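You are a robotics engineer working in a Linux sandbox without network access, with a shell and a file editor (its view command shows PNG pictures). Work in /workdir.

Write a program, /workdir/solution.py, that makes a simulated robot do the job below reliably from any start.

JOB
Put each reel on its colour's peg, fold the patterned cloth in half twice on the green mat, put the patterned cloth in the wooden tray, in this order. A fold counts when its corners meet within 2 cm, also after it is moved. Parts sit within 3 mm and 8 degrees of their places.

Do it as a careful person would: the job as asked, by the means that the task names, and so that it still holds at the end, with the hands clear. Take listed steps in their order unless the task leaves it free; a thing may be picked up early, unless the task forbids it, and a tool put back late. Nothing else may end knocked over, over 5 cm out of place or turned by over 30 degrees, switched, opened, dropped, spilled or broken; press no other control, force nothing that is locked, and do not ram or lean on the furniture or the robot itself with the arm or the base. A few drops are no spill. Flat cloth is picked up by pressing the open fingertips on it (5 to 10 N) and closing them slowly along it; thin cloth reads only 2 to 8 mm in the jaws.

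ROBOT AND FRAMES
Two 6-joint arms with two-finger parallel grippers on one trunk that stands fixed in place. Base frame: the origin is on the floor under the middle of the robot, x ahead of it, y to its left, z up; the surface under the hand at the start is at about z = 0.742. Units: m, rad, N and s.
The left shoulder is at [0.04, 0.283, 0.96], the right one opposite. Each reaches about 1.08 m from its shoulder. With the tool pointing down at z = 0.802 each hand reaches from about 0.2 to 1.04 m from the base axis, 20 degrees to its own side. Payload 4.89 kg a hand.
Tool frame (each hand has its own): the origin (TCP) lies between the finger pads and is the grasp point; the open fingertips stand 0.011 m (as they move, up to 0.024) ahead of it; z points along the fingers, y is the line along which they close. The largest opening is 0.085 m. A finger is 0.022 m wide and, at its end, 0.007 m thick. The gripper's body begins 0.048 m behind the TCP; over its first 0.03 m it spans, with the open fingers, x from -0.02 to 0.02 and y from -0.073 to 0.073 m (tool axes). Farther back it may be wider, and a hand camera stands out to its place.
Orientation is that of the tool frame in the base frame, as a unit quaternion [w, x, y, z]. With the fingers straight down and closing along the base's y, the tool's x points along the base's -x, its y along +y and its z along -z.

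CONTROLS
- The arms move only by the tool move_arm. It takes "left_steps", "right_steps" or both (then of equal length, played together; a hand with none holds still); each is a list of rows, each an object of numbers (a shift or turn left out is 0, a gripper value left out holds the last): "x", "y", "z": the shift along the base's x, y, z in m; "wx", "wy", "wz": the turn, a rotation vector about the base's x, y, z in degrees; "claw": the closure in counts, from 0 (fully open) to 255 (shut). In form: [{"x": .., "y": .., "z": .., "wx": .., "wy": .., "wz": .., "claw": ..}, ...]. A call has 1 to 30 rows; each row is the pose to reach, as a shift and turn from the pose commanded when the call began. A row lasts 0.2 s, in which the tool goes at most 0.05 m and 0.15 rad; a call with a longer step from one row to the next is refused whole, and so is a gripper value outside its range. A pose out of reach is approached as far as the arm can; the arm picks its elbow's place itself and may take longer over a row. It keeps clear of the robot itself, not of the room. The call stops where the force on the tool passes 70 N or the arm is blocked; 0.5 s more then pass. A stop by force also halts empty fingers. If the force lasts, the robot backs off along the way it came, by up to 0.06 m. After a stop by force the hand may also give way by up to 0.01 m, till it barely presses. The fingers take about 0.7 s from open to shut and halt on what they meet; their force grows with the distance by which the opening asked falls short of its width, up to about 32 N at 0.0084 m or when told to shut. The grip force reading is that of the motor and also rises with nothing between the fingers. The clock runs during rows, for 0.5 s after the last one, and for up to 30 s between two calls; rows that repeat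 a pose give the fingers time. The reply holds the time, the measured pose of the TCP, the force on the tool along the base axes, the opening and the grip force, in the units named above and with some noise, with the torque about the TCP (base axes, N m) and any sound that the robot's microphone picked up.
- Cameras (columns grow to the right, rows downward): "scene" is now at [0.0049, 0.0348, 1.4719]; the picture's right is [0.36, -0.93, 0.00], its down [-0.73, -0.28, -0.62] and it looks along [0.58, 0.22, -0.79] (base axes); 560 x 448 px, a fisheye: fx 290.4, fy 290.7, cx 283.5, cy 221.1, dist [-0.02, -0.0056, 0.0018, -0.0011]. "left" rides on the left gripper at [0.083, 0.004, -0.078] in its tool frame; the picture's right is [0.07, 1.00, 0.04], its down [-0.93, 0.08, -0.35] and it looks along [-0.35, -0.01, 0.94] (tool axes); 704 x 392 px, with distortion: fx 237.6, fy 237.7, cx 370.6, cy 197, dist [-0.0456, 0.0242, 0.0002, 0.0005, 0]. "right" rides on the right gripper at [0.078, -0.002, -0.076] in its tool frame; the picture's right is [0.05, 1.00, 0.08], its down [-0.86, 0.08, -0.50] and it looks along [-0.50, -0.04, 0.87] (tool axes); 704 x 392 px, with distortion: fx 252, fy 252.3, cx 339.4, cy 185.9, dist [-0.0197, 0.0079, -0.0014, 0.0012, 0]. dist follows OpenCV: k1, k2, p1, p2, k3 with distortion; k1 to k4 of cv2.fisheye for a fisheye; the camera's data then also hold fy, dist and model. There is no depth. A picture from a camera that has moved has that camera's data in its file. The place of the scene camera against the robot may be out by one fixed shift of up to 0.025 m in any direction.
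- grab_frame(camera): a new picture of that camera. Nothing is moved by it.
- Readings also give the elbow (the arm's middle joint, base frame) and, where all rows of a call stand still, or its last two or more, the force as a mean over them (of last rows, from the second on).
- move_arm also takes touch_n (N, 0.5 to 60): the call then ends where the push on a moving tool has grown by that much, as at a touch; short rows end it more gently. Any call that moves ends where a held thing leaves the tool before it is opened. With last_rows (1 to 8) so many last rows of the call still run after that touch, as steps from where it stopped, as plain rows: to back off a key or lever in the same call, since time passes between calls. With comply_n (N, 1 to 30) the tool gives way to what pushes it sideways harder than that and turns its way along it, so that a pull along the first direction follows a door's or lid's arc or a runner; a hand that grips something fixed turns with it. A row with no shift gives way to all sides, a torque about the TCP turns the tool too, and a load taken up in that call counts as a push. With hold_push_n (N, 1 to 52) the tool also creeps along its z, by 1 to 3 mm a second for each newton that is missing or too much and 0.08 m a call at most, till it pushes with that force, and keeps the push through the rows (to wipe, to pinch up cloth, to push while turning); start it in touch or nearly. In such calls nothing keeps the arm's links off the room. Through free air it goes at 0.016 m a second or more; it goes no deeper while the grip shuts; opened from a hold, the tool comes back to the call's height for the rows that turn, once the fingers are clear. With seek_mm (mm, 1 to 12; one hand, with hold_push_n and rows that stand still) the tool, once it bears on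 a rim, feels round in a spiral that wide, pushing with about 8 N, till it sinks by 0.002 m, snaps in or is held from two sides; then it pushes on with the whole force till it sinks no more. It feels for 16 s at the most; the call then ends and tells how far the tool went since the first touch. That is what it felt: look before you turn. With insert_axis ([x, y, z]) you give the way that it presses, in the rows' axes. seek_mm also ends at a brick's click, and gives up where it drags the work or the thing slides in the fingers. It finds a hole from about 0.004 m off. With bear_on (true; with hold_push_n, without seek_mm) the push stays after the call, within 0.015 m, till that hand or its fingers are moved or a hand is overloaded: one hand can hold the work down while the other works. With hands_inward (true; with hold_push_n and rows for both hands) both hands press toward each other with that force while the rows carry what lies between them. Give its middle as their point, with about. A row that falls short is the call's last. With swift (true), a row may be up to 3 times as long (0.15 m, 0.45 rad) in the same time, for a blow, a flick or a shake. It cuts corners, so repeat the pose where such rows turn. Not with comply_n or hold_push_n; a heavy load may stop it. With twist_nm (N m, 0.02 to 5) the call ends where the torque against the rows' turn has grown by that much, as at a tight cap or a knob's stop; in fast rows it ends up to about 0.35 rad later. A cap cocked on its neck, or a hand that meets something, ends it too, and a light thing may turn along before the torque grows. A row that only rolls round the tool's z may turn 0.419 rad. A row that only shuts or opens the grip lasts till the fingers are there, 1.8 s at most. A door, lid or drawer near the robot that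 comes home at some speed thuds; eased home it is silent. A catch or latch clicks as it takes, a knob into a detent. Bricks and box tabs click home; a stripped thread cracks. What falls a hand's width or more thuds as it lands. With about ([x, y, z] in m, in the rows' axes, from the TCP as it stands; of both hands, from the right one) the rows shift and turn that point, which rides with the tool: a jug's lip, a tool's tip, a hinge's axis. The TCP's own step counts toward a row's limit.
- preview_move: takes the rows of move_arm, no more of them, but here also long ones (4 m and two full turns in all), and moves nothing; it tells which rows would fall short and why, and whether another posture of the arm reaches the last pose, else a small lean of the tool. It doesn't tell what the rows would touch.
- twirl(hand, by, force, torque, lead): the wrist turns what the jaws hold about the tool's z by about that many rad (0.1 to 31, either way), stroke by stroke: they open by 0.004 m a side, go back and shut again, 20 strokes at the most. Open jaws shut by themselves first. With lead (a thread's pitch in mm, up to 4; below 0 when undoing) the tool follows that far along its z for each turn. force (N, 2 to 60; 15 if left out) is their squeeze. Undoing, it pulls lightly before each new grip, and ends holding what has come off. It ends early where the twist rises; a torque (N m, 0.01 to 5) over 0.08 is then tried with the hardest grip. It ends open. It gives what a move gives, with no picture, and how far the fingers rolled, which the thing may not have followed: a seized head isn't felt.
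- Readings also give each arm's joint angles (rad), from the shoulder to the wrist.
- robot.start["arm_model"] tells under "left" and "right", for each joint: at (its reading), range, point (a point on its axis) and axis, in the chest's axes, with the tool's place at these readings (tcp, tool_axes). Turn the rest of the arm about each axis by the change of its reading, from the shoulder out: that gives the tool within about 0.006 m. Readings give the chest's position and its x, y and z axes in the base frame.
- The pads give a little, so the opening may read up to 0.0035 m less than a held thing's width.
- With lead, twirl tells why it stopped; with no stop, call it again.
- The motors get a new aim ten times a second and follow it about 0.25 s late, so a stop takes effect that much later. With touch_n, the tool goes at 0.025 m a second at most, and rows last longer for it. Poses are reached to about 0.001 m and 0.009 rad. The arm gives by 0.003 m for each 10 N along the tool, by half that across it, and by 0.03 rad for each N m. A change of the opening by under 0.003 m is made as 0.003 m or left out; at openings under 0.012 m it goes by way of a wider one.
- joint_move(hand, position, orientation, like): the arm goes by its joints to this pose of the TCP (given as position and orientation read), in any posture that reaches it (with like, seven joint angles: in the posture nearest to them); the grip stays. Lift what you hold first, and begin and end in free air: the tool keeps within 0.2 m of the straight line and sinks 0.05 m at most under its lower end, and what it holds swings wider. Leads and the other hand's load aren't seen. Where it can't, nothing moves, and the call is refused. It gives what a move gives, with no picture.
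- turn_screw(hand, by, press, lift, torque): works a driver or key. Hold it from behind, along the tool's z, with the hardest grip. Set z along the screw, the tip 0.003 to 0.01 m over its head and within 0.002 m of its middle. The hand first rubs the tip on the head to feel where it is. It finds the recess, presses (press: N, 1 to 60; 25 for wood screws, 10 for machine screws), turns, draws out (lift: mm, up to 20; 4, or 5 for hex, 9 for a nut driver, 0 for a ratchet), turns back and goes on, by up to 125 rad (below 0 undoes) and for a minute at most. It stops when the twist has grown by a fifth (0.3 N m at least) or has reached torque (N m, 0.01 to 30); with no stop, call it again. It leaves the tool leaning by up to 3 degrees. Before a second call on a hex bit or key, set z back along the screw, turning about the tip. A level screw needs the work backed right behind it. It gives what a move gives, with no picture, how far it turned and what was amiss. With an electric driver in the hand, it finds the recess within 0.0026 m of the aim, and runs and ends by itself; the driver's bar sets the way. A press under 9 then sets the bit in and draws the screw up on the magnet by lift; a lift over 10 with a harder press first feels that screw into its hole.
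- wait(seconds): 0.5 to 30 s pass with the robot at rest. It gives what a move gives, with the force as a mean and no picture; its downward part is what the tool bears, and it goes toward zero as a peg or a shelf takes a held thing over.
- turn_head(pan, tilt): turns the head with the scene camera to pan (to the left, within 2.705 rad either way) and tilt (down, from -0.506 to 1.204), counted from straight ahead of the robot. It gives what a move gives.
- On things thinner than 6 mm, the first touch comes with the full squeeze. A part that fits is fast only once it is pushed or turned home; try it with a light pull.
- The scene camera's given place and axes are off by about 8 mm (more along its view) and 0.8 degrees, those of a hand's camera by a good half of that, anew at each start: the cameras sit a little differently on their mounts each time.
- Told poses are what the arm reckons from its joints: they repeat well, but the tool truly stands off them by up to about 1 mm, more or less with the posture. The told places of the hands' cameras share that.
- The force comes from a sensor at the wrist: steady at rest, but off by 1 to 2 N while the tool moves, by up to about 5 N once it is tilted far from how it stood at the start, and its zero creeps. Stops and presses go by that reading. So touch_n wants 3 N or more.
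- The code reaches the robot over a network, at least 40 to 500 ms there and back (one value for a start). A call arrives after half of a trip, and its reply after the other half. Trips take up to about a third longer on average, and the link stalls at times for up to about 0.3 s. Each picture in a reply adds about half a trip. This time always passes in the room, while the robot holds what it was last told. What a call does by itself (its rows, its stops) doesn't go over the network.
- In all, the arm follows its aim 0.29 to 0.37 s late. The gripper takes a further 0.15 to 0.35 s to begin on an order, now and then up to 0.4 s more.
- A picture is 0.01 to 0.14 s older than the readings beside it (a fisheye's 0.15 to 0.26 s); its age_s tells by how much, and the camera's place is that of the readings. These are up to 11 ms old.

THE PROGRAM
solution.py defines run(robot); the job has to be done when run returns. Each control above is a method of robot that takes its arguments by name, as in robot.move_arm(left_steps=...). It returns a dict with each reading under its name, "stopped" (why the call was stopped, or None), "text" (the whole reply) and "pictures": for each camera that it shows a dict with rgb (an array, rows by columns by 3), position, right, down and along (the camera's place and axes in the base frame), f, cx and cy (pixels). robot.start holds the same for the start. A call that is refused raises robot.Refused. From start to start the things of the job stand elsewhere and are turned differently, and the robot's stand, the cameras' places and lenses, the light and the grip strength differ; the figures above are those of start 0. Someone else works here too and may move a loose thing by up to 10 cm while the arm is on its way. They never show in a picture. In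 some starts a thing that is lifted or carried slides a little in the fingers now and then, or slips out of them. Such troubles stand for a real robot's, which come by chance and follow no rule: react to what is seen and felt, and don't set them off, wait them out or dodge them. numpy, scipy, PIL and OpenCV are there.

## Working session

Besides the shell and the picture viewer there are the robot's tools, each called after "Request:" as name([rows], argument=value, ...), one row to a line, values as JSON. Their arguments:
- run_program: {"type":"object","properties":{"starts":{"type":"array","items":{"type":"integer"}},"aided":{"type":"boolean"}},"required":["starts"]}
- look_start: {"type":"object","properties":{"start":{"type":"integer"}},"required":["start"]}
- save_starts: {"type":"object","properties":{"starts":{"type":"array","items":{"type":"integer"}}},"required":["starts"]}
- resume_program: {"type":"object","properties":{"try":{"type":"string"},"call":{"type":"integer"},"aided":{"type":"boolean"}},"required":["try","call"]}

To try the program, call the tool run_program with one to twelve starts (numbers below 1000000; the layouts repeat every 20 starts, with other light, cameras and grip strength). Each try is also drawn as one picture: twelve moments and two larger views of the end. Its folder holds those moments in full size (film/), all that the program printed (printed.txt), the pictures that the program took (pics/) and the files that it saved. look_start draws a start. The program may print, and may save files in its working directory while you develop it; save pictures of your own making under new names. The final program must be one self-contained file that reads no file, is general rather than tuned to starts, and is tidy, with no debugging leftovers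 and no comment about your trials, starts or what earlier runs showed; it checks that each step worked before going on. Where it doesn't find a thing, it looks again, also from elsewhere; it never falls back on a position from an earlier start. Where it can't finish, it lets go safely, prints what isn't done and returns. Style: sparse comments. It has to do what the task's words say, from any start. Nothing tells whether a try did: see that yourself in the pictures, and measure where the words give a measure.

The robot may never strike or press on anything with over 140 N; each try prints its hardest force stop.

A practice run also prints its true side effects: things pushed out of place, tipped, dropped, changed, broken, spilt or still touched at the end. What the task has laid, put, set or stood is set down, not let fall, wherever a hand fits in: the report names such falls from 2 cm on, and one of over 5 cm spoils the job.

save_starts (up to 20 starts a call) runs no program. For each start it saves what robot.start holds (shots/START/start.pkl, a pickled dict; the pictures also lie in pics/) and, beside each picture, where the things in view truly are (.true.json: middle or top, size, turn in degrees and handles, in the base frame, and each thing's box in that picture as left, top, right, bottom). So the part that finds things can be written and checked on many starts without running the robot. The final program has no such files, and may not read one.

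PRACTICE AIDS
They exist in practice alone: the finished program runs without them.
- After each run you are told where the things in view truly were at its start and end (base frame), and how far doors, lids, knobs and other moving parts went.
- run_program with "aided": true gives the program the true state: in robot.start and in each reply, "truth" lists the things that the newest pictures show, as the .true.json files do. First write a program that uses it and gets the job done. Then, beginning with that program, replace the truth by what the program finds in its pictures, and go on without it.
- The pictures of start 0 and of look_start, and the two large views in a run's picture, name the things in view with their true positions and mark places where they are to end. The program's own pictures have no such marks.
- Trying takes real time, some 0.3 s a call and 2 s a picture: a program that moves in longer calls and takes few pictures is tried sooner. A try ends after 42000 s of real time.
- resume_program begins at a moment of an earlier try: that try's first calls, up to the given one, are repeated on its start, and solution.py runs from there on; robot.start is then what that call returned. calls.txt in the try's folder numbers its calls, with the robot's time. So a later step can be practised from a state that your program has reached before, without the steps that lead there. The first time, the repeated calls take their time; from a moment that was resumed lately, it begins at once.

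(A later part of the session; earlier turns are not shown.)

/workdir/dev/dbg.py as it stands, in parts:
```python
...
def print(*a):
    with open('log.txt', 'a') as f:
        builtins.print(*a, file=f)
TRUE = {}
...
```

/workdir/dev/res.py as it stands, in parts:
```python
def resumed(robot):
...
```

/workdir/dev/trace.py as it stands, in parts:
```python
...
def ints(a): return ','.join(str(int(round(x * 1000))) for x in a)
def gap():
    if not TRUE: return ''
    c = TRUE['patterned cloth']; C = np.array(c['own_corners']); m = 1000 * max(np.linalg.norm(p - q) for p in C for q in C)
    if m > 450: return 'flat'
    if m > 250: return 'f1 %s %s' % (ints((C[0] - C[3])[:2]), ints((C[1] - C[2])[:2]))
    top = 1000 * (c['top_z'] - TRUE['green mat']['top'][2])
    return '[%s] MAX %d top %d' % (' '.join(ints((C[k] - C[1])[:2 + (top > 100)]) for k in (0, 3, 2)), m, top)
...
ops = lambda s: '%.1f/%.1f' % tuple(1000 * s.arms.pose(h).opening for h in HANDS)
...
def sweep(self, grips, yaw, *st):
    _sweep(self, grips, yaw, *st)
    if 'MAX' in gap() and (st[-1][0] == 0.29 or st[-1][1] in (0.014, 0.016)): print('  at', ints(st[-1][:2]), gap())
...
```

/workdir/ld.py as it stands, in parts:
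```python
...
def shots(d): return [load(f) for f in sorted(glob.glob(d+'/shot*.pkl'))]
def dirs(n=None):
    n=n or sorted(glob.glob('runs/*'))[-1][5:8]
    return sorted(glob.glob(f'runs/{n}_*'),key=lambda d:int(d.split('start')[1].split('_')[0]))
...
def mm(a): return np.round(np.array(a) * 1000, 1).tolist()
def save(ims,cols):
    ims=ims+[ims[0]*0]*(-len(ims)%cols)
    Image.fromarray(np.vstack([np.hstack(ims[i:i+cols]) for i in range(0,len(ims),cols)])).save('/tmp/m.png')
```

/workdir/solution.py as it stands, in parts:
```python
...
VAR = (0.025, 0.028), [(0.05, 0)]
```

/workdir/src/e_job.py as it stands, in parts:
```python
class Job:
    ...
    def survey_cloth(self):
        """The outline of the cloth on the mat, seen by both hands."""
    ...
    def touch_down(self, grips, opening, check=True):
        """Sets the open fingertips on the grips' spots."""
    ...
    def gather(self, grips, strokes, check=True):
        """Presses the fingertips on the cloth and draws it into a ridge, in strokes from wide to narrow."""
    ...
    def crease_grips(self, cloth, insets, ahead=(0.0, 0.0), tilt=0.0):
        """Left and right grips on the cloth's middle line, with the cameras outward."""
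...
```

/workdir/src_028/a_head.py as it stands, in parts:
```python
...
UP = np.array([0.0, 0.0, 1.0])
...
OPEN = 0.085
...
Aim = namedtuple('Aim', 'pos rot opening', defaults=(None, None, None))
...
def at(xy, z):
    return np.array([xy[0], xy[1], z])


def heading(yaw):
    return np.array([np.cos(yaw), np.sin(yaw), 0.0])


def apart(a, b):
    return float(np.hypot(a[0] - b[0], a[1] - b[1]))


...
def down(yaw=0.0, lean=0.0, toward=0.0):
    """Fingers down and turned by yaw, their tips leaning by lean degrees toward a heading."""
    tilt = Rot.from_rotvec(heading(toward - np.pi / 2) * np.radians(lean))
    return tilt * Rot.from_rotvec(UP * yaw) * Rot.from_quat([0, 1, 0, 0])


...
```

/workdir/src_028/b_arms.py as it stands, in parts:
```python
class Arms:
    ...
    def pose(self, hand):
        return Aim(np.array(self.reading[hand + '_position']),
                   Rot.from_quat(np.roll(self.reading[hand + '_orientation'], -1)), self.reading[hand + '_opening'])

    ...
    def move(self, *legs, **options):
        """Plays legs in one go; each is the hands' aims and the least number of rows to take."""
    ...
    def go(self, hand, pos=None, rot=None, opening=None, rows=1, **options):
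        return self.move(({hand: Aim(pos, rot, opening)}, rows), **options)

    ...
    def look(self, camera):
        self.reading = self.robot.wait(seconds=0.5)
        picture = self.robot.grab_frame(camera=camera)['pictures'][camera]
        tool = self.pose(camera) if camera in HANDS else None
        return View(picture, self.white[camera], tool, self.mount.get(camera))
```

```bash
cd /workdir && cat src/c_view.py src/d_see.py
```

```text
class Grid:
    """A square of the table seen from above: columns run along x, rows along y."""

    def __init__(self, centre, half, cell):
        self.cell = cell
        self.origin = np.array(centre[:2]) - half
        steps = np.arange(int(2 * half / cell) + 1)
        self.xy = self.place(np.dstack(np.meshgrid(steps, steps)))

    def place(self, cells):
        return self.origin + np.asarray(cells, float) * self.cell

    def points(self, z):
        return np.dstack([self.xy, np.full(self.xy.shape[:2], z)])

    def disc(self, diameter):
        n = int(diameter / self.cell) // 2 * 2 + 1
        return cv2.getStructuringElement(cv2.MORPH_ELLIPSE, (n, n))


def white_of(picture):
    pixels = np.float32(picture['rgb']).reshape(-1, 3)
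    pixels = pixels[pixels.max(1) < 248]
    dimmest = pixels.min(1)
    return np.median(pixels[dimmest >= np.percentile(dimmest, 90)], axis=0)


class View:
    """A white-balanced picture and its camera; tool is the pose of the hand that carries it."""

    def __init__(self, picture, white, tool=None, mount=None):
        self.data, self.tool = picture, tool
        self.rgb = np.float32(picture['rgb']) / white
        self.remount(mount)

    def remount(self, mount):
        self.eye = np.array(self.data['position'], float)
        self.axes = np.array([self.data[k] for k in ('right', 'down', 'along')], float)
        if self.tool:
            turn = self.tool.rot
            self.eye += turn.apply(mount[:3])
            self.axes = Rot.from_rotvec(turn.apply(mount[3:])).apply(self.axes)

    def sample(self, points):
        """The colours at points in space, and which of them are in sight."""
        d = self.data
        x, y, z = np.moveaxis((points - self.eye) @ self.axes.T, -1, 0)
        x, y = x / np.maximum(z, 1e-3), y / np.maximum(z, 1e-3)
        r2 = x * x + y * y + 1e-12
        if d['model'] == 'fisheye':
            angle = np.arctan(np.sqrt(r2))
            gain = angle * np.polyval([*d['dist'][::-1], 1], angle ** 2) / np.sqrt(r2)
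            x, y = x * gain, y * gain
        else:
            k1, k2, p1, p2, k3 = d['dist']
            gain = np.polyval([k3, k2, k1, 1], r2) + 2 * (p1 * y + p2 * x)
            x, y = x * gain + p2 * r2, y * gain + p1 * r2
        col, row = np.float32(d['cx'] + d['f'] * x), np.float32(d['cy'] + d['fy'] * y)
        rows, cols = self.rgb.shape[:2]
        seen = (z > 0.01) & (r2 < 3.5) & (col > 1) & (col < cols - 2) & (row > 1) & (row < rows - 2)
        if self.tool:
            frame = self.tool.rot.as_matrix()
            eye, rays = (self.eye - self.tool.pos) @ frame, (points - self.eye) @ frame
            for face in (0.02, -0.02):
                hit = eye + rays * ((face - eye[0]) / np.minimum(rays[..., :1], -1e-6))
                between = (abs(hit[..., 1]) < self.tool.opening / 2 - 0.002) & (hit[..., 2] > -0.035)
                seen &= between | (abs(hit[..., 1]) > 0.078) | (hit[..., 2] > tip_length(self.tool.opening))
        return cv2.remap(self.rgb, col, row, cv2.INTER_LINEAR) * seen[..., None], seen

    def shift(self, points, z):
        """Points moved along their lines of sight to the height z."""
        rays = points - self.eye
        return self.eye + rays * (z - self.eye[2]) / rays[..., 2:]


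def excess(image, a, b):
    """By what share of the brightness the colour channel a exceeds b."""
    return (image[..., 'rgb'.index(a)] - image[..., 'rgb'.index(b)]) / (image.max(-1) + 0.05)


def opened(mask, kernel):
    return cv2.morphologyEx(np.uint8(mask), cv2.MORPH_OPEN, kernel) > 0


def closed(mask, kernel):
    return cv2.morphologyEx(np.uint8(mask), cv2.MORPH_CLOSE, kernel) > 0


def patches(mask, most=12):
    """The connected parts of a mask, largest first."""
    labels, _ = ndimage.label(mask)
    return [labels == k + 1 for k in np.argsort(-np.bincount(labels.ravel())[1:])[:most]]


def box_axes(yaw):
    return np.array([heading(yaw)[:2], heading(yaw + np.pi / 2)[:2]])


def box_round(points):
    angle = np.radians(cv2.minAreaRect(np.float32(points * 1000))[2])
    yaw = (angle + np.pi / 4) % (np.pi / 2) - np.pi / 4
    local = points @ box_axes(yaw).T
    return Box((local.min(0) + local.max(0)) / 2 @ box_axes(yaw), yaw, np.ptp(local, axis=0))


def outside(box, points):
    """How far points lie outside a box; negative within it."""
    return (abs((points - box.centre) @ box_axes(box.yaw).T) - box.size / 2).max(-1)


def blurred(image, grid, sigma):
    return cv2.GaussianBlur(np.float32(image), (0, 0), sigma / grid.cell)


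def find_cloth(image, grid):
    """The mask of the largest patch that is both warm in colour and patterned, or None."""
    warmth = blurred(excess(image, 'r', 'b'), grid, 0.0015)
    patterned = blurred(abs(warmth - blurred(warmth, grid, 0.008)), grid, 0.012) > 0.05
    warm = closed((excess(image, 'r', 'g') > 0.15) & (warmth > 0.2), grid.disc(0.035))
    for patch in patches(opened(warm & patterned, grid.disc(0.06)), 1):
        if patch.sum() * grid.cell ** 2 > 0.012:
            return patch
    return None


def find_mat(image, grid):
    cloth = find_cloth(image, grid)
    if cloth is None:
        return None
    green = (excess(image, 'g', 'r') > 0.15) & (excess(image, 'g', 'b') > 0)
    for patch in patches(closed(opened(green, grid.disc(0.008)) | cloth, grid.disc(0.04))):
        box = box_round(grid.xy[patch])
        if (patch & cloth).any() and (patch & green).sum() > 0.15 * patch.sum() and np.ptp(box.size) < 0.12:
            return box
    return None


def find_tray(image, grid, mat):
    wood = (excess(image, 'r', 'b') > 0.22) & (excess(image, 'r', 'g') > 0.08) & (outside(mat, grid.xy) > -0.01)
    for patch in patches(opened(ndimage.binary_fill_holes(wood), grid.disc(0.05))):
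        box = box_round(grid.xy[patch])
        filled = patch.sum() * grid.cell ** 2 / box.size.prod()
        if 0.19 < box.size.min() and box.size.max() < min(0.36, 1.15 * box.size.min()) and filled > 0.85:
            return box
    return None


def match_patches(first, second, both, half=20, search=22):
    """Pairs of cells that show the same spot in two top views."""
    span = half + search
    usable = cv2.erode(np.uint8(both), np.ones((2 * span + 1,) * 2), borderValue=0)
    pairs = []
    for row, col in np.argwhere(usable[::30, ::30]) * 30:
        patch = first[row - half:row + half + 1, col - half:col + half + 1]
        area = second[row - span:row + span + 1, col - span:col + span + 1]
        score = cv2.matchTemplate(area, patch, cv2.TM_CCOEFF_NORMED)
        _, best, _, (x, y) = cv2.minMaxLoc(score)
        if best > 0.8 and 0 < x < 2 * search and 0 < y < 2 * search:
            fine = [(a - c) / (2 * (a - 2 * b + c)) for a, b, c in (score[y, x - 1:x + 2], score[y - 1:y + 2, x])]
            pairs.append([(col, row), (col + x + fine[0] - search, row + y + fine[1] - search)])
    return np.reshape(pairs, (-1, 2, 2))


def fit_mount(views, centre):
    """The camera's error on its mount and the height of the flat cloth that make all views agree."""
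    grid = Grid(centre, 0.21, 0.001)
    state = np.append(np.zeros(6), ROUGH_TABLE)

    def misfit(trial, links):
        for view in views:
            view.remount(trial[:6])
        gaps = [np.subtract(*[view.shift(view.eye + rays @ view.axes, trial[6])[:, :2] for view, rays in link])
                for link in links]
        return np.append(np.concatenate(gaps), trial[:6] * 0.03)

    for _ in range(2):
        images, seen = zip(*[view.sample(grid.points(state[6])) for view in views])
        cloth = [closed(excess(image, 'r', 'g') > 0.15, grid.disc(0.03)) & sight for image, sight in zip(images, seen)]
        greys = [blurred(image[..., 1], grid, 0.001) for image in images]
        links = []
        for i, j in combinations(range(len(views)), 2):
            spots = np.insert(grid.place(match_patches(greys[i], greys[j], cloth[i] & cloth[j])), 2, state[6], axis=2)
            links.append([(views[k], (spots[:, n] - views[k].eye) @ views[k].axes.T) for n, k in enumerate((i, j))])
        if sum(len(link[0][1]) > 2 for link in links) < 0.6 * len(links):
            return None
        fit = least_squares(misfit, state, args=(links,), loss='soft_l1', f_scale=0.0005, x_scale=0.01)
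        state = fit.x
        error = np.percentile(abs(misfit(state, links)), 80)
    return state if error < 0.0015 else None


def colour_masks(image, vivid=0.45):
    hue, saturation, value = np.moveaxis(cv2.cvtColor(np.float32(image), cv2.COLOR_RGB2HSV), -1, 0)
    return {name: (abs((hue - centre + 180) % 360 - 180) < (35 if name == 'blue' else 22))
            & (saturation > (0.3 if name == 'blue' else vivid)) & (value > 0.04) for name, centre in HUES.items()}


def find_discs(view, colour, centre, z, half=0.2):
    """The middles of round patches like the coloured disc round a peg."""
    grid = Grid(centre, half, 0.0007)
    mask = colour_masks(blurred(view.sample(grid.points(z))[0], grid, 0.0007))[colour]
    discs = []
    for patch in patches(opened(ndimage.binary_fill_holes(mask), grid.disc(0.033))):
        rim = grid.xy[patch & ~ndimage.binary_erosion(patch)]
        fit = least_squares(lambda c: np.linalg.norm(rim - c[:2], axis=1) - c[2], [*rim.mean(0), 0.02],
                            loss='cauchy', f_scale=0.0005)
        if 0.017 < fit.x[2] < 0.027 and np.percentile(abs(fit.fun), 75) < 0.001:
            discs.append(at(fit.x, z))
    return discs


def find_pegs(discs):
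    """Of the discs seen in each colour, the three that stand evenly in a row."""
    def misfit(row):
        short, other, whole = sorted(apart(*pair) for pair in combinations(row, 2))
        return other - short + abs(whole - 2 * short) + max(abs(short - PEG_SPACING) - 0.01, 0)
    row = min(product(*discs.values()), key=misfit, default=None)
    return dict(zip(discs, row)) if row and misfit(row) < 0.02 else {}


def find_bores(view, centre, z, half=0.3):
    """The tops of upright reels: dark holes with wood all round."""
    grid = Grid(centre, half, 0.0007)
    image = blurred(view.sample(grid.points(z))[0], grid, 0.001)
    wood = (excess(image, 'r', 'b') > 0.1) & (excess(image, 'r', 'b') < 0.68) & (excess(image, 'r', 'g') < 0.42)
    light = image[..., 0]
    ring = grid.disc(0.019)
    ring -= ndimage.binary_erosion(ring)
    around = cv2.erode(light * wood, ring, borderValue=0)
    depth = (around - light) / (around + 0.1)
    bores = []
    for patch in patches(depth > 0.3):
        row, col = np.round(ndimage.center_of_mass(patch)).astype(int)
        near = np.linalg.norm(grid.xy - grid.xy[row, col], axis=-1) < 0.008
        weights = np.clip(0.75 - light[near] / around[patch].max(), 0, 0.3)
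        if weights.sum() * grid.cell ** 2 > 6e-6:
            bores.append(at(np.average(grid.xy[near], axis=0, weights=weights), z))
    return bores


def thread_votes(view, top):
    """How much of each colour shows on the side of a reel that faces the camera."""
    sight = view.eye - top
    facing = np.arctan2(sight[1], sight[0])
    points = np.array([[top + heading(facing + turn) * 0.012 - UP * drop for turn in np.linspace(-0.6, 0.6, 7)]
                       for drop in np.linspace(0.018, 0.03, 5)])
    masks = colour_masks(view.sample(points)[0])
    return np.array([mask.mean() for mask in masks.values()]) * (np.hypot(*sight[:2]) / sight[2]) ** 2


def on_own_disc(view, colour, seat):
    """Whether the disc's colour shows round the foot of a reel, on the side toward the camera."""
    sight = view.eye - seat
    turns = np.arctan2(sight[1], sight[0]) + np.linspace(-1.4, 1.4, 15)
    return colour_masks(view.sample(np.array([[seat + heading(turn) * 0.0175 for turn in turns]]))[0])[colour].mean() > 0.6


def meet(views, points):
    """Where the lines of sight through points cross, and by how much they miss."""
    def spots(z):
        return np.array([view.shift(point, z) for view, point in zip(views, points)])
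    fit = least_squares(lambda z: np.subtract(*spots(z[0])) * 1000, [points[0][2]])
    return spots(fit.x[0]).mean(0), np.linalg.norm(fit.fun) / 1000


def find_reels(views, centre, table):
    """The tops of the reels that two views both show, by colour."""
    reels = {}
    for pair in product(*[find_bores(view, centre, table + REEL_HEIGHT) for view in views]):
        if apart(*pair) < 0.025:
            top, miss = meet(views, pair)
            votes = sum(thread_votes(view, top) for view in views)
            if miss < 0.003 and 0.03 < top[2] - table < 0.065 and votes.max() > 0.02:
                reels[list(HUES)[votes.argmax()]] = top
    return reels


def find_threads(view, colour, centre, z, half=0.3):
    """Patches of thread as large as the side of a reel, each as x, y and the heading of its axis."""
    grid = Grid(centre, half, 0.001)
    image = blurred(view.sample(grid.points(z))[0], grid, 0.001)
    threads = []
    for vivid in (0.74, 0.64, 0.52):
        for patch in patches(opened(colour_masks(image, vivid)[colour], grid.disc(0.012)), 40):
            box = box_round(grid.xy[patch])
            width, length = sorted(box.size)
            solid = patch.sum() * grid.cell ** 2 > 0.75 * width * length
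            new = all(apart(box.centre, thread) > 0.02 for thread in threads)
            if 0.02 < width < 0.042 and max(0.03, 1.12 * width) < length < 0.055 and solid and new:
                threads.append(np.append(box.centre, half_turn(box.yaw + np.pi / 2 * box.size.argmax())))
    return threads


def find_fallen(views, colour, centre, table):
    """The middles of the things that two views both show like a reel on its side."""
    z = table + REEL_RADIUS
    return [at(np.mean(pair, axis=0), z) for pair in product(*[find_threads(view, colour, centre, z) for view in views])
            if apart(*pair) < 0.015]


def mosaic(views, grid, z):
    """One top view from several, each spot taken from the nearest camera that sees it."""
    images, seen = zip(*[view.sample(grid.points(z)) for view in views])
    cost = [np.linalg.norm(grid.xy - view.eye[:2], axis=-1) + 9 * ~sight for view, sight in zip(views, seen)]
    return np.choose(np.argmin(cost, axis=0)[..., None], images)


def find_outline(image, grid):
    """The cloth's four corners, from straight lines fitted to its sides."""
    cloth = find_cloth(image, grid)
    if cloth is None:
        return None
    vivid = (excess(image, 'r', 'g') > 0.15) & (excess(image, 'r', 'b') > 0.3)
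    points = grid.xy[vivid & (cv2.dilate(np.uint8(cloth), grid.disc(0.016)) > 0)]
    box = box_round(points)
    lines = []
    for k in range(4):
        axes = box_axes(box.yaw + k * np.pi / 2)
        out, along = ((points - box.centre) @ axes.T).T
        ends = np.linspace(along.min() + 0.012, along.max() - 0.012, int(np.ptp(along) / 0.024) + 1)
        parts = [np.flatnonzero((along >= a) & (along < b)) for a, b in zip(ends, ends[1:])]
        edge = [part[out[part].argmax()] for part in parts if len(part)]
        slope, offset = least_squares(lambda c: np.polyval(c, along[edge]) - out[edge], [0, np.median(out[edge])],
                                      loss='cauchy', f_scale=0.002).x
        lines.append([*(axes[0] - slope * axes[1]), -offset])
    crossings = np.cross(lines, np.roll(lines, -1, axis=0))
    return Outline(box.centre + crossings[:, :2] / crossings[:, 2:], cloth.sum() * grid.cell ** 2)


class Outline:
    """A four-sided cloth; its length runs away from the robot, its width across."""

    def __init__(self, corners, area):
        far_left, near_left, near_right, far_right = self.corners = corners
        self.centre = corners.mean(0)
        self.middle = {'left': (far_left + near_left) / 2, 'right': (far_right + near_right) / 2,
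                       'near': (near_left + near_right) / 2, 'far': (far_left + far_right) / 2}
        self.length = apart(self.middle['far'], self.middle['near'])
        self.width = apart(self.middle['left'], self.middle['right'])
        x, y = self.middle['left'] - self.middle['right']
        self.yaw = np.arctan2(-x, y)
        self.filled = area / (self.length * self.width)

    def measures(self, length, width, slack):
        return max(abs(self.length - length), abs(self.width - width)) < slack and abs(self.filled - 1) < 0.1
```

```bash
cd /workdir && for f in dev/dbg.py dev/trace.py dev/f4.py dev/g3.py dev/g5.py var.sh logs.sh t11.py t10.py ed.py; do echo "=== $f"; cat $f; done; ls dev; ls runs | tail -30
```

```text
=== dev/dbg.py


import builtins, pickle, time
def print(*a):
    with open('log.txt', 'a') as f:
        builtins.print(*a, file=f)
TRUE = {}
def note(r):
    t = r.get('truth') or []
    if isinstance(t, dict): t = t.get('things', t)
    TRUE.update({x['name']: x for x in t})
def mm(a): return np.round(np.array(a) * 1000, 1).tolist()
SHOTS = []
class Spy:
    def __init__(s, robot):
        s.r = robot; note(robot.start)
    def __getattr__(s, k):
        f = getattr(s.r, k)
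        if k not in ('move_arm', 'grab_frame', 'wait'): return f
        def g(**kw):
            r = f(**kw); note(r)
            if r['stopped'] and 'as much as was asked' not in r['stopped']: print('   STOP', r.get('t'), r['stopped'][:110])
            if 'out of reach' in r['text']: print('   REACH', [l[:260] for l in r['text'].split('\n') if 'out of reach' in l], r['left_joint angles'], r['right_joint angles'])
            return r
        return g
_look = Arms.look
def look(self, camera):
    v = _look(self, camera)
    SHOTS.append(dict(cam=camera, data={k: x for k, x in v.data.items() if k != 'rgb'}, white=self.white[camera], mount=self.mount.get(camera),
                      tool=v.tool and (v.tool.pos, v.tool.rot.as_quat(), v.tool.opening), true=dict(TRUE), png=cv2.imencode('.png', np.asarray(v.data['rgb'], np.uint8))[1]))
    pickle.dump(SHOTS[-1], open('shot%03d.pkl' % len(SHOTS), 'wb'))
    return v
Arms.look = look
=== dev/trace.py

LAY = [[0.6133, 0.2043], [0.6976, 0.362], [0.6082, 0.0954], [0.5853, 0.188], [0.6611, 0.2605], [0.6413, 0.0881], [0.554, 0.0851], [0.5373, 0.1594], [0.5519, 0.0979], [0.6381, 0.1058], [0.5245, 0.197], [0.5601, 0.0233], [0.5527, 0.0938], [0.5989, 0.1041], [0.5558, 0.0738], [0.6462, 0.0249], [0.6768, 0.3335], [0.6024, 0.0502], [0.5235, 0.2016], [0.5595, 0.0319]]
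def layout(robot):
    return int(np.argmin(np.linalg.norm(np.array(LAY) - robot.start['left_position'][:2], axis=1)))
def ints(a): return ','.join(str(int(round(x * 1000))) for x in a)
def gap():
    if not TRUE: return ''
    c = TRUE['patterned cloth']; C = np.array(c['own_corners']); m = 1000 * max(np.linalg.norm(p - q) for p in C for q in C)
    if m > 450: return 'flat'
    if m > 250: return 'f1 %s %s' % (ints((C[0] - C[3])[:2]), ints((C[1] - C[2])[:2]))
    top = 1000 * (c['top_z'] - TRUE['green mat']['top'][2])
    return '[%s] MAX %d top %d' % (' '.join(ints((C[k] - C[1])[:2 + (top > 100)]) for k in (0, 3, 2)), m, top)
def after(name, say):
    f = getattr(Job, name)
    def g(self, *a, **k):
        r = f(self, *a, **k)
        try: print(name[-6:], say(self, r, *a))
        except KeyError as e: print(name, 'no', e)
        return r
    setattr(Job, name, g)
ops = lambda s: '%.1f/%.1f' % tuple(1000 * s.arms.pose(h).opening for h in HANDS)
after('thread_on', lambda s, r, home: '%s %s' % (r, ints(s.arms.pose('right').pos - home)))
after('survey_cloth', lambda s, r, *a: '%s %.2f %s' % (ints(np.linalg.norm(r.corners - np.roll(r.corners, 1, 0), axis=1)), r.filled, gap()))
after('gather', lambda s, r, *a: ops(s))
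after('scoop', lambda s, r, *a: ops(s)); after('turn_up', lambda s, r, *a: ops(s))
_sweep = Job.sweep
def sweep(self, grips, yaw, *st):
    _sweep(self, grips, yaw, *st)
    if 'MAX' in gap() and (st[-1][0] == 0.29 or st[-1][1] in (0.014, 0.016)): print('  at', ints(st[-1][:2]), gap())
Job.sweep = sweep
after('likeness', lambda s, r, *a: '%.2f' % r)
after('let_go', lambda s, r, *a: '')
after('survey_reels', lambda s, r, *a: ''.join(c[0] for c in r))
_thread = Job.thread_on
def thread_on(self, home):
    go = self.arms.go
    def spy(*a, **k):
        r = go(*a, **k)
        if 'touch_n' in k and self.arms.pose('right').pos[2] > home[2] + 0.008: print('t', ints(self.arms.pose('right').pos - home), self.arms.reading['right_wrist_force'])
        return r
    self.arms.go = spy
    try: return _thread(self, home)
    finally: del self.arms.go
Job.thread_on = thread_on
Job.sweep = _sweep
=== dev/f4.py

def run(robot):
    job = Job(Spy(robot))
    try:
        job.work(); print('END', gap())
    except Exception:
        import traceback; print([l.strip()[:90] for l in traceback.format_exc().split('\n') if l.strip()[:1] not in '~^F'][-5:])
=== dev/g3.py

def fold_second(self, seeds, final, ahead=(0.002, 0.002), insets=(0.025, 0.028), tilt=4):
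    cloth = self.survey_cloth()
    for k, (inset, strokes) in enumerate(seeds):
        self.gather({'right': self.crease_grips(cloth, (0, inset))['right']}, strokes, check=not k)
    ridged = self.survey_cloth()
    grips = self.crease_grips(ridged, insets, ahead, tilt)
    self.gather(grips, final)
    self.hang_and_lay(grips, ridged.yaw, (ridged.length - sum(a - b for a, b in final)) / 2 + 0.002, cloth.centre, 0.014)

def run(robot):
    job = resumed(robot); print(VAR)
    try:
        fold_second(job, *VAR); job.turn_quarter(); job.trail_into_tray(); job.check_tray(); print('END', gap())
    except Exception:
        import traceback; print([l.strip()[:70] for l in traceback.format_exc().split('\n') if l.strip()[:1] not in '~^F'][-3:])
=== dev/g5.py

def run(robot):
    job = resumed(robot); arms = job.arms
    ridged = job.survey_cloth()
    grips = job.crease_grips(ridged, VAR[0], (0.0005, 0.003), 4)
    job.gather(grips, VAR[1]); yaw = ridged.yaw
    print([l for l in arms.reading['text'].split('\n')][:3])
    def see(tag):
        C = np.array(TRUE['patterned cloth']['own_corners']); print(tag, ops(job), [ints(C[k] - C[1]) for k in (0, 3, 2)], [round(arms.reading[h + '_gripper_force']) for h in HANDS], [arms.reading[h + '_wrist_force'][2] for h in HANDS], arms.reading['t'])
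    see('g')
    arms.move((dict.fromkeys(grips, Aim(opening=0)), 1)); see('shut')
    job.sweep(grips, yaw, (0, 0.004, 0, 1)); see('up')
    arms.move((dict.fromkeys(grips, Aim(opening=0)), 1)); see('shut')
    for st in ((0, 0.07, 5, 5), (0, 0.175, 15, 4), (0.15, 0.175, 35, 8)):
        job.sweep(grips, yaw, st); arms.look('left'); see(st[1])
=== var.sh
(cat src/*.py dev/dbg.py dev/trace.py dev/cal.py dev/res.py dev/${2:-g3}.py; echo "VAR = $1") > solution.py; python3 -c "import solution"
=== logs.sh
n=${2:-$(ls runs | tail -1 | cut -d_ -f1)}
for d in $(ls -dv runs/${n}_*); do echo -n "== ${d#runs/}: "; cat $d/log.txt | eval ${1:-cat} | tr '\n' '|' | sed -E 's/_cloth //g; s/gather 8[45][^|]*\|//g; s/keness/~/g; s/ead_on True/on/g; s/_reels/R/g; s/gather/g/g'; echo; done
=== t11.py
from ld import *
CAL={}
for d in sys.argv[1:]:
    S=[pickle.load(open(f,'rb')) for f in sorted(glob.glob(f'runs/{d}/shot*.pkl'))]
    CAL[tuple(S[-1]['true']['green mat']['top'][:2])]={s['cam']:(s['white'].tolist(),s['mount'].tolist()) for s in S if s['cam']!='scene'}
open('dev/cal.py','w').write('\nCAL = %r\n'%CAL)
=== t10.py
from ld import *
# call numbers just before each cloth survey
for d in dirs(sys.argv[1]):
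    V=shots(d); G=[int(l.split()[0]) for l in open(d+'/calls.txt') if 'grab_frame' in l]
    print(d,[G[k]-3 for k in range(10,len(V)-1) if (V[k].cam,V[k+1].cam)==('left','right') and V[k].tool.pos[2]>0.95 and V[k+1].tool.pos[2]>0.95])
=== ed.py
import re
def sub(f,a,b):
    s=open(f).read(); assert s.count(a)==1,(f,a,s.count(a)); open(f,'w').write(s.replace(a,b))
def put(f,name,text):
    """replace the function or method `name` by text"""
    s=open(f).read(); m=re.search(r'^( *)def '+name+r'\(',s,re.M); ind=m.group(1)
    e=re.compile(r'\n\n+(?= {0,%d}\S)'%len(ind)).search(s,m.end())
    open(f,'w').write(s[:m.start()]+text.strip('\n')+(s[e.start():] if e else '\n\n'))
J='src/e_job.py'; S='src/d_see.py'; A='src/b_arms.py'; V='src/c_view.py'; Hd='src/a_head.py'
base0.py
cal.py
dbg.py
e1.py
e10.py
e11.py
e12.py
e13.py
e14.py
e15.py
e16.py
e17.py
e18.py
e2.py
e3.py
e4.py
e5.py
e6.py
e7.py
e8.py
e9.py
f1.py
f2.py
f3.py
f4.py
f5.py
g1.py
g2.py
g3.py
g4.py
g5.py
g6.py
lib1.py
lib2.py
lib3.py
lib4.py
res.py
trace.py
042_start1102
042_start1103
042_start1105
042_start1106
042_start1108
042_start1109
042_start1110
042_start1112
042_start1114
042_start1117
042_start22
043_start1114
044_start1114
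045_start1016
045_start1100
045_start1103
045_start1104
045_start1106
045_start1107
045_start1109
045_start1113
045_start1114
045_start1115
045_start1117
045_start1118
046_start1103
047_start1103
048_start1103
049_start1103
050_start1103
```

```bash
cd /workdir && wc -c dev/e*.py | tr '\n' ' '; echo; cat dev/e16.py; echo ======; cat dev/res.py; ls runs | sed 's/_start/:/' | awk -F: '{a[$1]=a[$1]" "$2} END{for(k in a) print k":"a[k]}' | sort | cut -c1-70 | head -30; grep -n "hold_push_n\|force" dev/e1[0-8].py dev/g[12].py | cut -c1-170 | head -30
```

```text
 1293 dev/e1.py  1525 dev/e10.py  1207 dev/e11.py  2119 dev/e12.py  2834 dev/e13.py   968 dev/e14.py  1216 dev/e15.py  1004 dev/e16.py  1542 dev/e17.py  1658 dev/e18.py  1721 dev/e2.py  1859 dev/e3.py  1947 dev/e4.py  2012 dev/e5.py  2721 dev/e6.py  2758 dev/e7.py  2856 dev/e8.py  1453 dev/e9.py 32693 total 

def run(robot):
    b = Bot(robot)
    k = variant(robot)
    c, u, v, yaw = fold1_turn(b, robot)
    a, hh = [(0.055, 0.005), (0.055, 0.03), (0.055, 0.06), (0.075, 0.03), (0.035, 0.04), (0.075, 0.06)][k]
    st = [(0.036, 0.012), (0.04, 0)]; hang = 0.148
    Y = dict(left=yaw - np.pi / 2, right=yaw + np.pi / 2)
    P = dict(left=c + v * 0.068, right=c - v * (0.09 - a))
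    TILT['left'] = 20
    path(b, dict(left=P['left'] + v * 0.05), Y, u, [(0, 0.05, 0, None, 0.085)], None)
    pinch2(b, dict(right=P['right']), dict(right=down(Y['right'])), st, cam='left')
    path(b, dict(right=P['right']), Y, u, [(0, hh, 0, 4, None)], None)
    b.look('left')
    path(b, dict(left=P['left']), Y, u, [(0, hh + 0.04, 0, None, 0.07), (0, hh, 0, 3, 0.07), (0, hh, 0, 1, 0.03), (0, hh, 0, 5, 0)], 'left')
    b.look('left')
    path(b, P, Y, u, [(0, hang + 0.05, 0, 8, None)], 'lift')
    b.look('left')
    E = {h: P[h] - u * 0.1 for h in P}
    lay(b, E, Y, u, hang, 30, 45, 0.016); off(b, E, Y, u, 45, 0.016)
======

def resumed(robot):
    spy = Spy(robot)
    robot.start['pictures'] = {c: spy.grab_frame(camera=c)['pictures'][c] for c in ('left', 'right', 'scene')}
    job = Job(spy); m = TRUE['green mat']; t = TRUE['wooden tray']
    box = lambda x, key: Box(np.array(x[key][:2]), (np.radians(x['yaw']) + np.pi / 4) % (np.pi / 2) - np.pi / 4, np.array(x['size'][:2]))
    job.mat, job.tray = box(m, 'top'), box(t, 'centre'); job.mat_top = m['top'][2]; job.table = job.mat_top - 0.002
    job.cloth_size = 0.359
    key = min(CAL, key=lambda k: apart(k, job.mat.centre))
    for c, (white, mount) in CAL[key].items():
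        job.arms.white[c] = np.float32(white); job.arms.mount[c] = np.array(mount)
    return job
002: 0
003: 0
004: 0 1 11 4
005: 0 1 11 12 13 15 4 8
006: 0 1 11 12 13 15 4 8
008: 11 111 31 51 71 91
009: 11 111 31 51 71 91
010: 11 31 51 71
011: 11 111 31 51 71 91
012: 11 111 31 51 71 91
013: 11 111 31 51 71 91
014: 11 111 31 51 71 91
015: 11 111 31 51 71 91
016: 11 111 31 51 71 91
017: 11
018: 11 111 31 51 71 91
019: 11 111 31 51 71 91
020: 51
021: 0 1 10 11 13 14 16 17 18 3 5 8
022: 0 1 13 14 18 8
023: 20 21 22 23 24 25 27 29 34 36 38 39
024: 41 42 46 48 49 50 52 54 55 56 57 59
025: 0 11 4 5 7 9
026: 0 4 5 7 8 9
027: 13 4 7
028: 1000 1003 1004 1005 1007 1011 1013 1016 1018 1019
029: 1007
030: 1007
031: 1007
032: 1011
dev/e10.py:23:        b.play({h: [(*b.cmd[h], claw_for(x))] * 2 for h in P}, hold_push_n=push)
dev/e10.py:25:        print(tag, r['t'], 'op', r['left_opening'], r['right_opening'], 'Fz', r['left_wrist_force'], r['right_wrist_force'], 'tipz', round(1000 * (r['right_
dev/e13.py:37:        b.play({h: [(c + t.apply(b.cmd[h][0] - c), t * R[h], None) for t in T[:1] * 2 + T] for h in Q}, hold_push_n=4); extra(b)
dev/e15.py:18:                b.play(dict(right=[(*b.cmd['right'], claw_for(x))] * (2 if x else 5)), hold_push_n=6)
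```

```bash
cd /workdir && cat > dev/h1.py <<'EOF'

def watch(job, edge, yaw):
    arms = job.arms
    rot = down(yaw - np.pi / 2, 60, yaw - np.pi / 2)
    pos = at(edge, job.mat_top + 0.08) + heading(yaw + np.pi / 2) * 0.045
    arms.move(({'left': Aim(pos + UP * 0.05, rot, OPEN)}, 1), ({'left': Aim(pos, rot)}, 2))

def run(robot):
    job = resumed(robot); arms = job.arms
    cloth = job.survey_cloth(); yaw = cloth.yaw; print(mm(cloth.centre))
    try:
        for x, inset, wide, force in VAR:
            edge = cloth.middle['left'] + heading(yaw)[:2] * x
            watch(job, edge, yaw)
            g = {'right': Aim(at(edge - heading(yaw + np.pi / 2)[:2] * inset, job.mat_top), down(yaw + np.pi / 2))}
            job.touch_down(g, wide, False)
            arms.move(({'right': Aim()}, 4), hold_push_n=force, bear_on=True); arms.look('left')
            for o in (wide * 0.7, wide * 0.4):
                arms.move(({'right': Aim(opening=o)}, 1), hold_push_n=force, bear_on=True); arms.look('left')
                print(ops(job), arms.reading['right_wrist_force'], mm(arms.pose('right').pos[2] - job.mat_top))
            arms.move(({'right': Aim(opening=0.01)}, 1), ({'right': Aim(opening=0)}, 4), hold_push_n=force); arms.look('left')
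            job.sweep(g, yaw, (0, 0.03, 0, 3)); arms.look('left'); print('up', ops(job), gap())
            job.sweep(g, yaw, (0, 0.008, 0, 3), (0, 0.008, 0, 3, 0.02)); arms.look('left')
            arms.go('right', arms.aim['right'].pos - UP * 0.02, touch_n=3)
            arms.move(({'right': Aim()}, 3), ({'right': Aim(opening=0.04)}, 1), ({'right': Aim(opening=0.06)}, 1), ({'right': Aim(opening=0.08)}, 4), hold_push_n=6)
            job.sweep(g, yaw, (0, 0.05, 0, 3)); arms.look('left')
    except Exception:
        import traceback; print([l.strip()[:90] for l in traceback.format_exc().split('\n') if l.strip()[:1] not in '~^F'][-3:])
EOF
python3 t11.py 039_start1007 039_start1011 039_start1016 045_start1016 045_start1100 045_start1103 045_start1104 && bash var.sh "[(-0.09,0.025,0.05,6),(0.09,0.025,0.05,12),(0,0.025,0.05,25)]" h1; cat t9.py; cat ld.py
```

```text
from ld import *
V=[v for v in shots(dirs()[0]) if sys.argv[1] in (v.cam,'all')][-int(sys.argv[2]):]
x0,x1,y0,y1=map(int,sys.argv[3:7]) if len(sys.argv)>3 else (100,600,0,392)
save([cv2.resize(np.clip(v.data['rgb'][y0:y1,x0:x1]*1.3,0,255).astype(np.uint8),None,fx=375/(x1-x0),fy=375/(x1-x0)) for v in V],4)
import pickle,glob,sys
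exec(''.join(open(f).read() for f in sorted(glob.glob('src/*.py'))))
from PIL import Image
def load(f):
    s=pickle.load(open(f,'rb')); d=dict(s['data'],rgb=cv2.imdecode(s['png'],1))
    v=View(d,s['white'],s['tool'] and Aim(s['tool'][0],Rot.from_quat(s['tool'][1]),(s['tool']+(0.085,))[2]),s['mount']); v.true=s['true']; v.cam=s['cam']
    return v
def shots(d): return [load(f) for f in sorted(glob.glob(d+'/shot*.pkl'))]
def dirs(n=None):
    n=n or sorted(glob.glob('runs/*'))[-1][5:8]
    return sorted(glob.glob(f'runs/{n}_*'),key=lambda d:int(d.split('start')[1].split('_')[0]))
def top(im): return np.ascontiguousarray(np.clip(im*210,0,255).astype(np.uint8).transpose(1,0,2)[::-1,::-1])
def mm(a): return np.round(np.array(a) * 1000, 1).tolist()
def save(ims,cols):
    ims=ims+[ims[0]*0]*(-len(ims)%cols)
    Image.fromarray(np.vstack([np.hstack(ims[i:i+cols]) for i in range(0,len(ims),cols)])).save('/tmp/m.png')
```

Request:
resume_program(try="039_start1011", call=149, aided=true)

```text
start 1011: the program ran to its end; ended at 406 s after 86 calls; force stops 0; side effects: none; picture: runs/051_start1011/film.png
truly, at the start (base frame, m): blue thread reel middle [0.537, -0.279, 0.761], turned 87.0 degrees; yellow thread reel middle [0.49, -0.426, 0.761], turned 171.0 degrees; red thread reel middle [0.517, -0.359, 0.761], turned -63.0 degrees; patterned cloth middle [0.656, 0.022, 0.743], its own corners [[0.828, -0.165, 0.742], [0.845, 0.191, 0.742], [0.485, 0.209, 0.742], [0.469, -0.15, 0.742]], 100% lying open; green mat top [0.664, 0.051, 0.742], turned 85.0 degrees; order tray top [0.7, -0.332, 0.745], turned -99.0 degrees; reel holder middle [0.437, -0.323, 0.761], turned -95.0 degrees; wooden tray middle [0.7, -0.332, 0.756], turned -99.0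 degrees
truly, at the end (base frame, m): blue thread reel middle [0.442, -0.265, 0.773], turned 141.0 degrees; yellow thread reel middle [0.436, -0.322, 0.773], turned -153.0 degrees; red thread reel middle [0.431, -0.38, 0.773], turned -14.0 degrees; patterned cloth middle [0.673, 0.09, 0.746], its own corners [[0.788, 0.178, 0.743], [0.588, 0.197, 0.743], [0.586, 0.198, 0.742], [0.785, 0.17, 0.742]], 38% lying open; green mat top [0.664, 0.051, 0.742], turned 85.0 degrees; teal t-shirt middle [0.693, 0.515, 0.766], its own corners (two of the hem, then the upper outer ends) [[0.71, 0.505, 0.741], [0.681, 0.566, 0.741], [0.663, 0.604, 0.745], [0.752, 0.436, 0.741]], the middle of its top edge [0.702, 0.629, 0.741], 24% lying open; spray bottle middle [0.97, 0.375, 0.875], turned 170.0 degrees
```

```bash
cd /workdir && bash logs.sh && cat > t14.py <<'EOF'
from ld import *
V=[v for v in shots(dirs()[0]) if v.cam==sys.argv[1]][-int(sys.argv[2]):]
x0,x1,y0,y1,cols=map(int,sys.argv[3:8]); w=1500//cols
save([cv2.resize(np.clip(v.data['rgb'][y0:y1,x0:x1][::-1,::-1]*1.3,0,255).astype(np.uint8),None,fx=w/(x1-x0),fy=w/(x1-x0),interpolation=cv2.INTER_CUBIC) for v in V],cols)
EOF
python3 t14.py left 21 270 470 120 260 7
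```

```text
== 051_start1011: 170,356,181,356 0.97 f1 1,4 1,2|[665.5, 54.9]|85.3/35.3 [0.4, 1.3, 6.5] 24.4|85.3/18.5 [-0.9, 0.8, 5.2] 25.5|up 85.3/1.7 f1 -3,6 9,-6|85.3/32.3 [1.6, -0.4, 12.7] 24.4|85.3/19.1 [0.6, -2.1, 11.7] 25.4|up 85.3/1.7 f1 -6,-5 -12,-4|85.3/31.9 [-1.8, -1.0, 26.1] 24.6|85.3/19.1 [-0.4, 0.9, 24.1] 25.4|up 85.3/1.7 [208,-15 202,-20 7,0] MAX 208 top 27|
```

View /tmp/m.png

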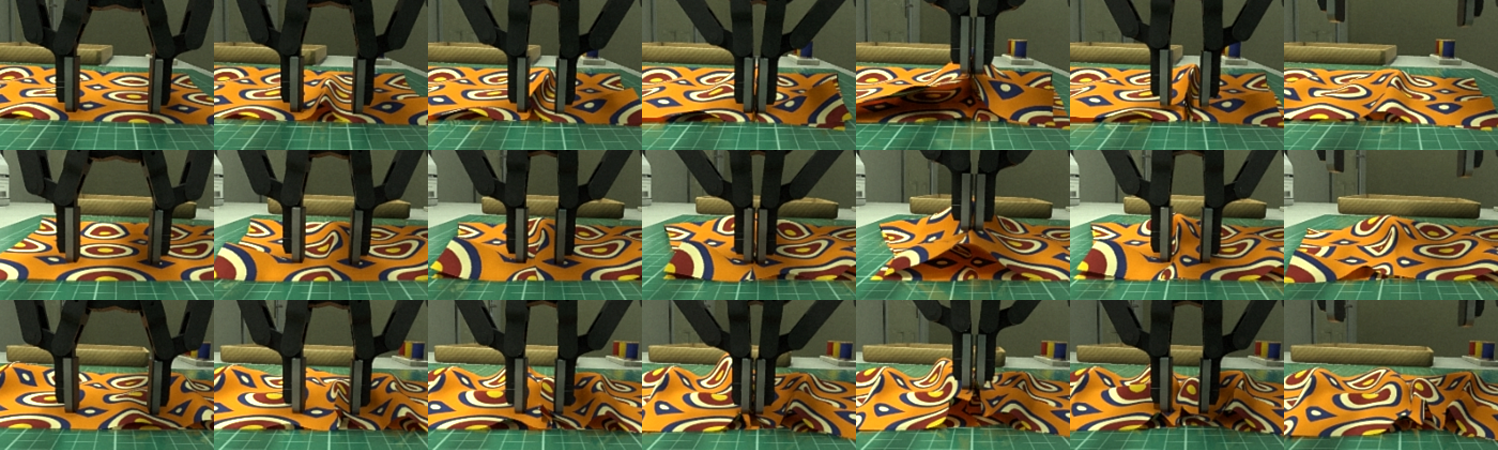

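```bash
cd /workdir && cat > t15.py <<'EOF'
from ld import *
V=[v for v in shots(dirs()[0]) if v.cam==sys.argv[1]]
V=[V[k] for k in eval(sys.argv[2])]
x0,x1,y0,y1,cols=map(int,sys.argv[3:8]); w=1500//cols; s=-1 if len(sys.argv)<9 else 1
save([cv2.resize(np.clip(255*(v.data['rgb'][y0:y1,x0:x1][::s,::s]/255.*1.2)**0.7,0,255).astype(np.uint8),None,fx=w/(x1-x0),fy=w/(x1-x0),interpolation=cv2.INTER_CUBIC) for v in V],cols)
EOF
python3 t15.py left "[3,5,7,10,12,14]" 290 450 110 215 3
```

```text
(no output)
```

View /tmp/m.png

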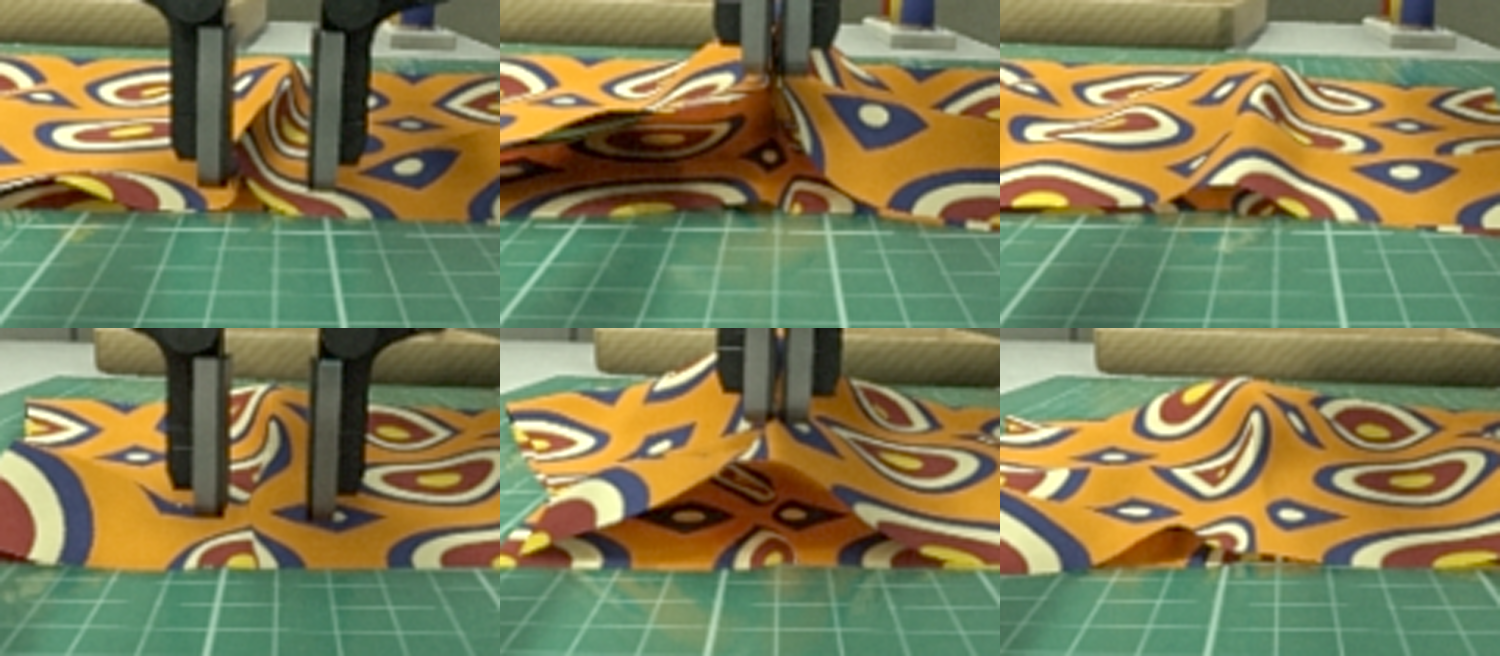

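```bash
cd /workdir && sed -n 1,7p dev/h1.py > dev/watch.py && (cat dev/watch.py; cat <<'EOF'

def run(robot):
    job = resumed(robot); arms = job.arms
    cloth = job.survey_cloth(); yaw = cloth.yaw
    try:
        watch(job, cloth.middle['left'], yaw)
        g = {'right': job.crease_grips(cloth, (0, VAR))['right']}
        job.gather(g, [(0.036, 0.012), (0.04, 0)], False); arms.look('left')
        for h in (0.02, 0.04, 0.06, 0.08, 0.1, 0.12, 0.1, 0.08, 0.06, 0.04, 0.02):
            job.sweep(g, yaw, (0, h, 0, 3)); arms.look('left')
            C = np.array(TRUE['patterned cloth']['own_corners']); print(h, ints([apart(C[0], C[1]), apart(C[2], C[3])]))
    except Exception:
        import traceback; print([l.strip()[:90] for l in traceback.format_exc().split('\n') if l.strip()[:1] not in '~^F'][-3:])
EOF
) > dev/h2.py && bash var.sh 0.04 h2
```

```text
(no output)
```

Request:
resume_program(try="039_start1011", call=149, aided=true)

```text
start 1011: the program ran to its end; ended at 325 s after 50 calls; force stops 0; side effects: wax print is still touched; picture: runs/052_start1011/film.png
truly, at the start (base frame, m): blue thread reel middle [0.537, -0.279, 0.761], turned 87.0 degrees; yellow thread reel middle [0.49, -0.426, 0.761], turned 171.0 degrees; red thread reel middle [0.517, -0.359, 0.761], turned -63.0 degrees; patterned cloth middle [0.656, 0.022, 0.743], its own corners [[0.828, -0.165, 0.742], [0.845, 0.191, 0.742], [0.485, 0.209, 0.742], [0.469, -0.15, 0.742]], 100% lying open; green mat top [0.664, 0.051, 0.742], turned 85.0 degrees; order tray top [0.7, -0.332, 0.745], turned -99.0 degrees; reel holder middle [0.437, -0.323, 0.761], turned -95.0 degrees; wooden tray middle [0.7, -0.332, 0.756], turned -99.0 degrees
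truly, at the end (base frame, m): blue thread reel middle [0.442, -0.265, 0.773], turned 141.0 degrees; yellow thread reel middle [0.436, -0.322, 0.773], turned -153.0 degrees; red thread reel middle [0.431, -0.38, 0.773], turned -14.0 degrees; patterned cloth middle [0.665, 0.046, 0.751], its own corners [[0.735, 0.136, 0.743], [0.579, 0.136, 0.743], [0.582, 0.135, 0.742], [0.734, 0.132, 0.742]], 22% lying open; green mat top [0.664, 0.051, 0.742], turned 85.0 degrees; teal t-shirt middle [0.693, 0.515, 0.766], its own corners (two of the hem, then the upper outer ends) [[0.71, 0.505, 0.741], [0.681, 0.566, 0.741], [0.663, 0.604, 0.745], [0.752, 0.436, 0.741]], the middle of its top edge [0.702, 0.629, 0.741], 24% lying open; wooden tray middle [0.7, -0.332, 0.756], turned -99.0 degrees; spray bottle middle [0.97, 0.375, 0.875], turned 170.0 degrees; reel holder middle [0.437, -0.323, 0.761], turned -95.0 degrees
```

```bash
cd /workdir && bash logs.sh; python3 t15.py left "range(1,13)" 220 520 110 300 4
```

```text
== 052_start1011: 170,356,181,357 0.97 f1 1,4 1,2|0.02 307,307|0.04 289,287|0.06 257,256|0.08 225,223|0.1 190,188|0.12 152,151|0.1 152,151|0.08 157,154|0.06 159,154|0.04 157,153|0.02 156,152|
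```

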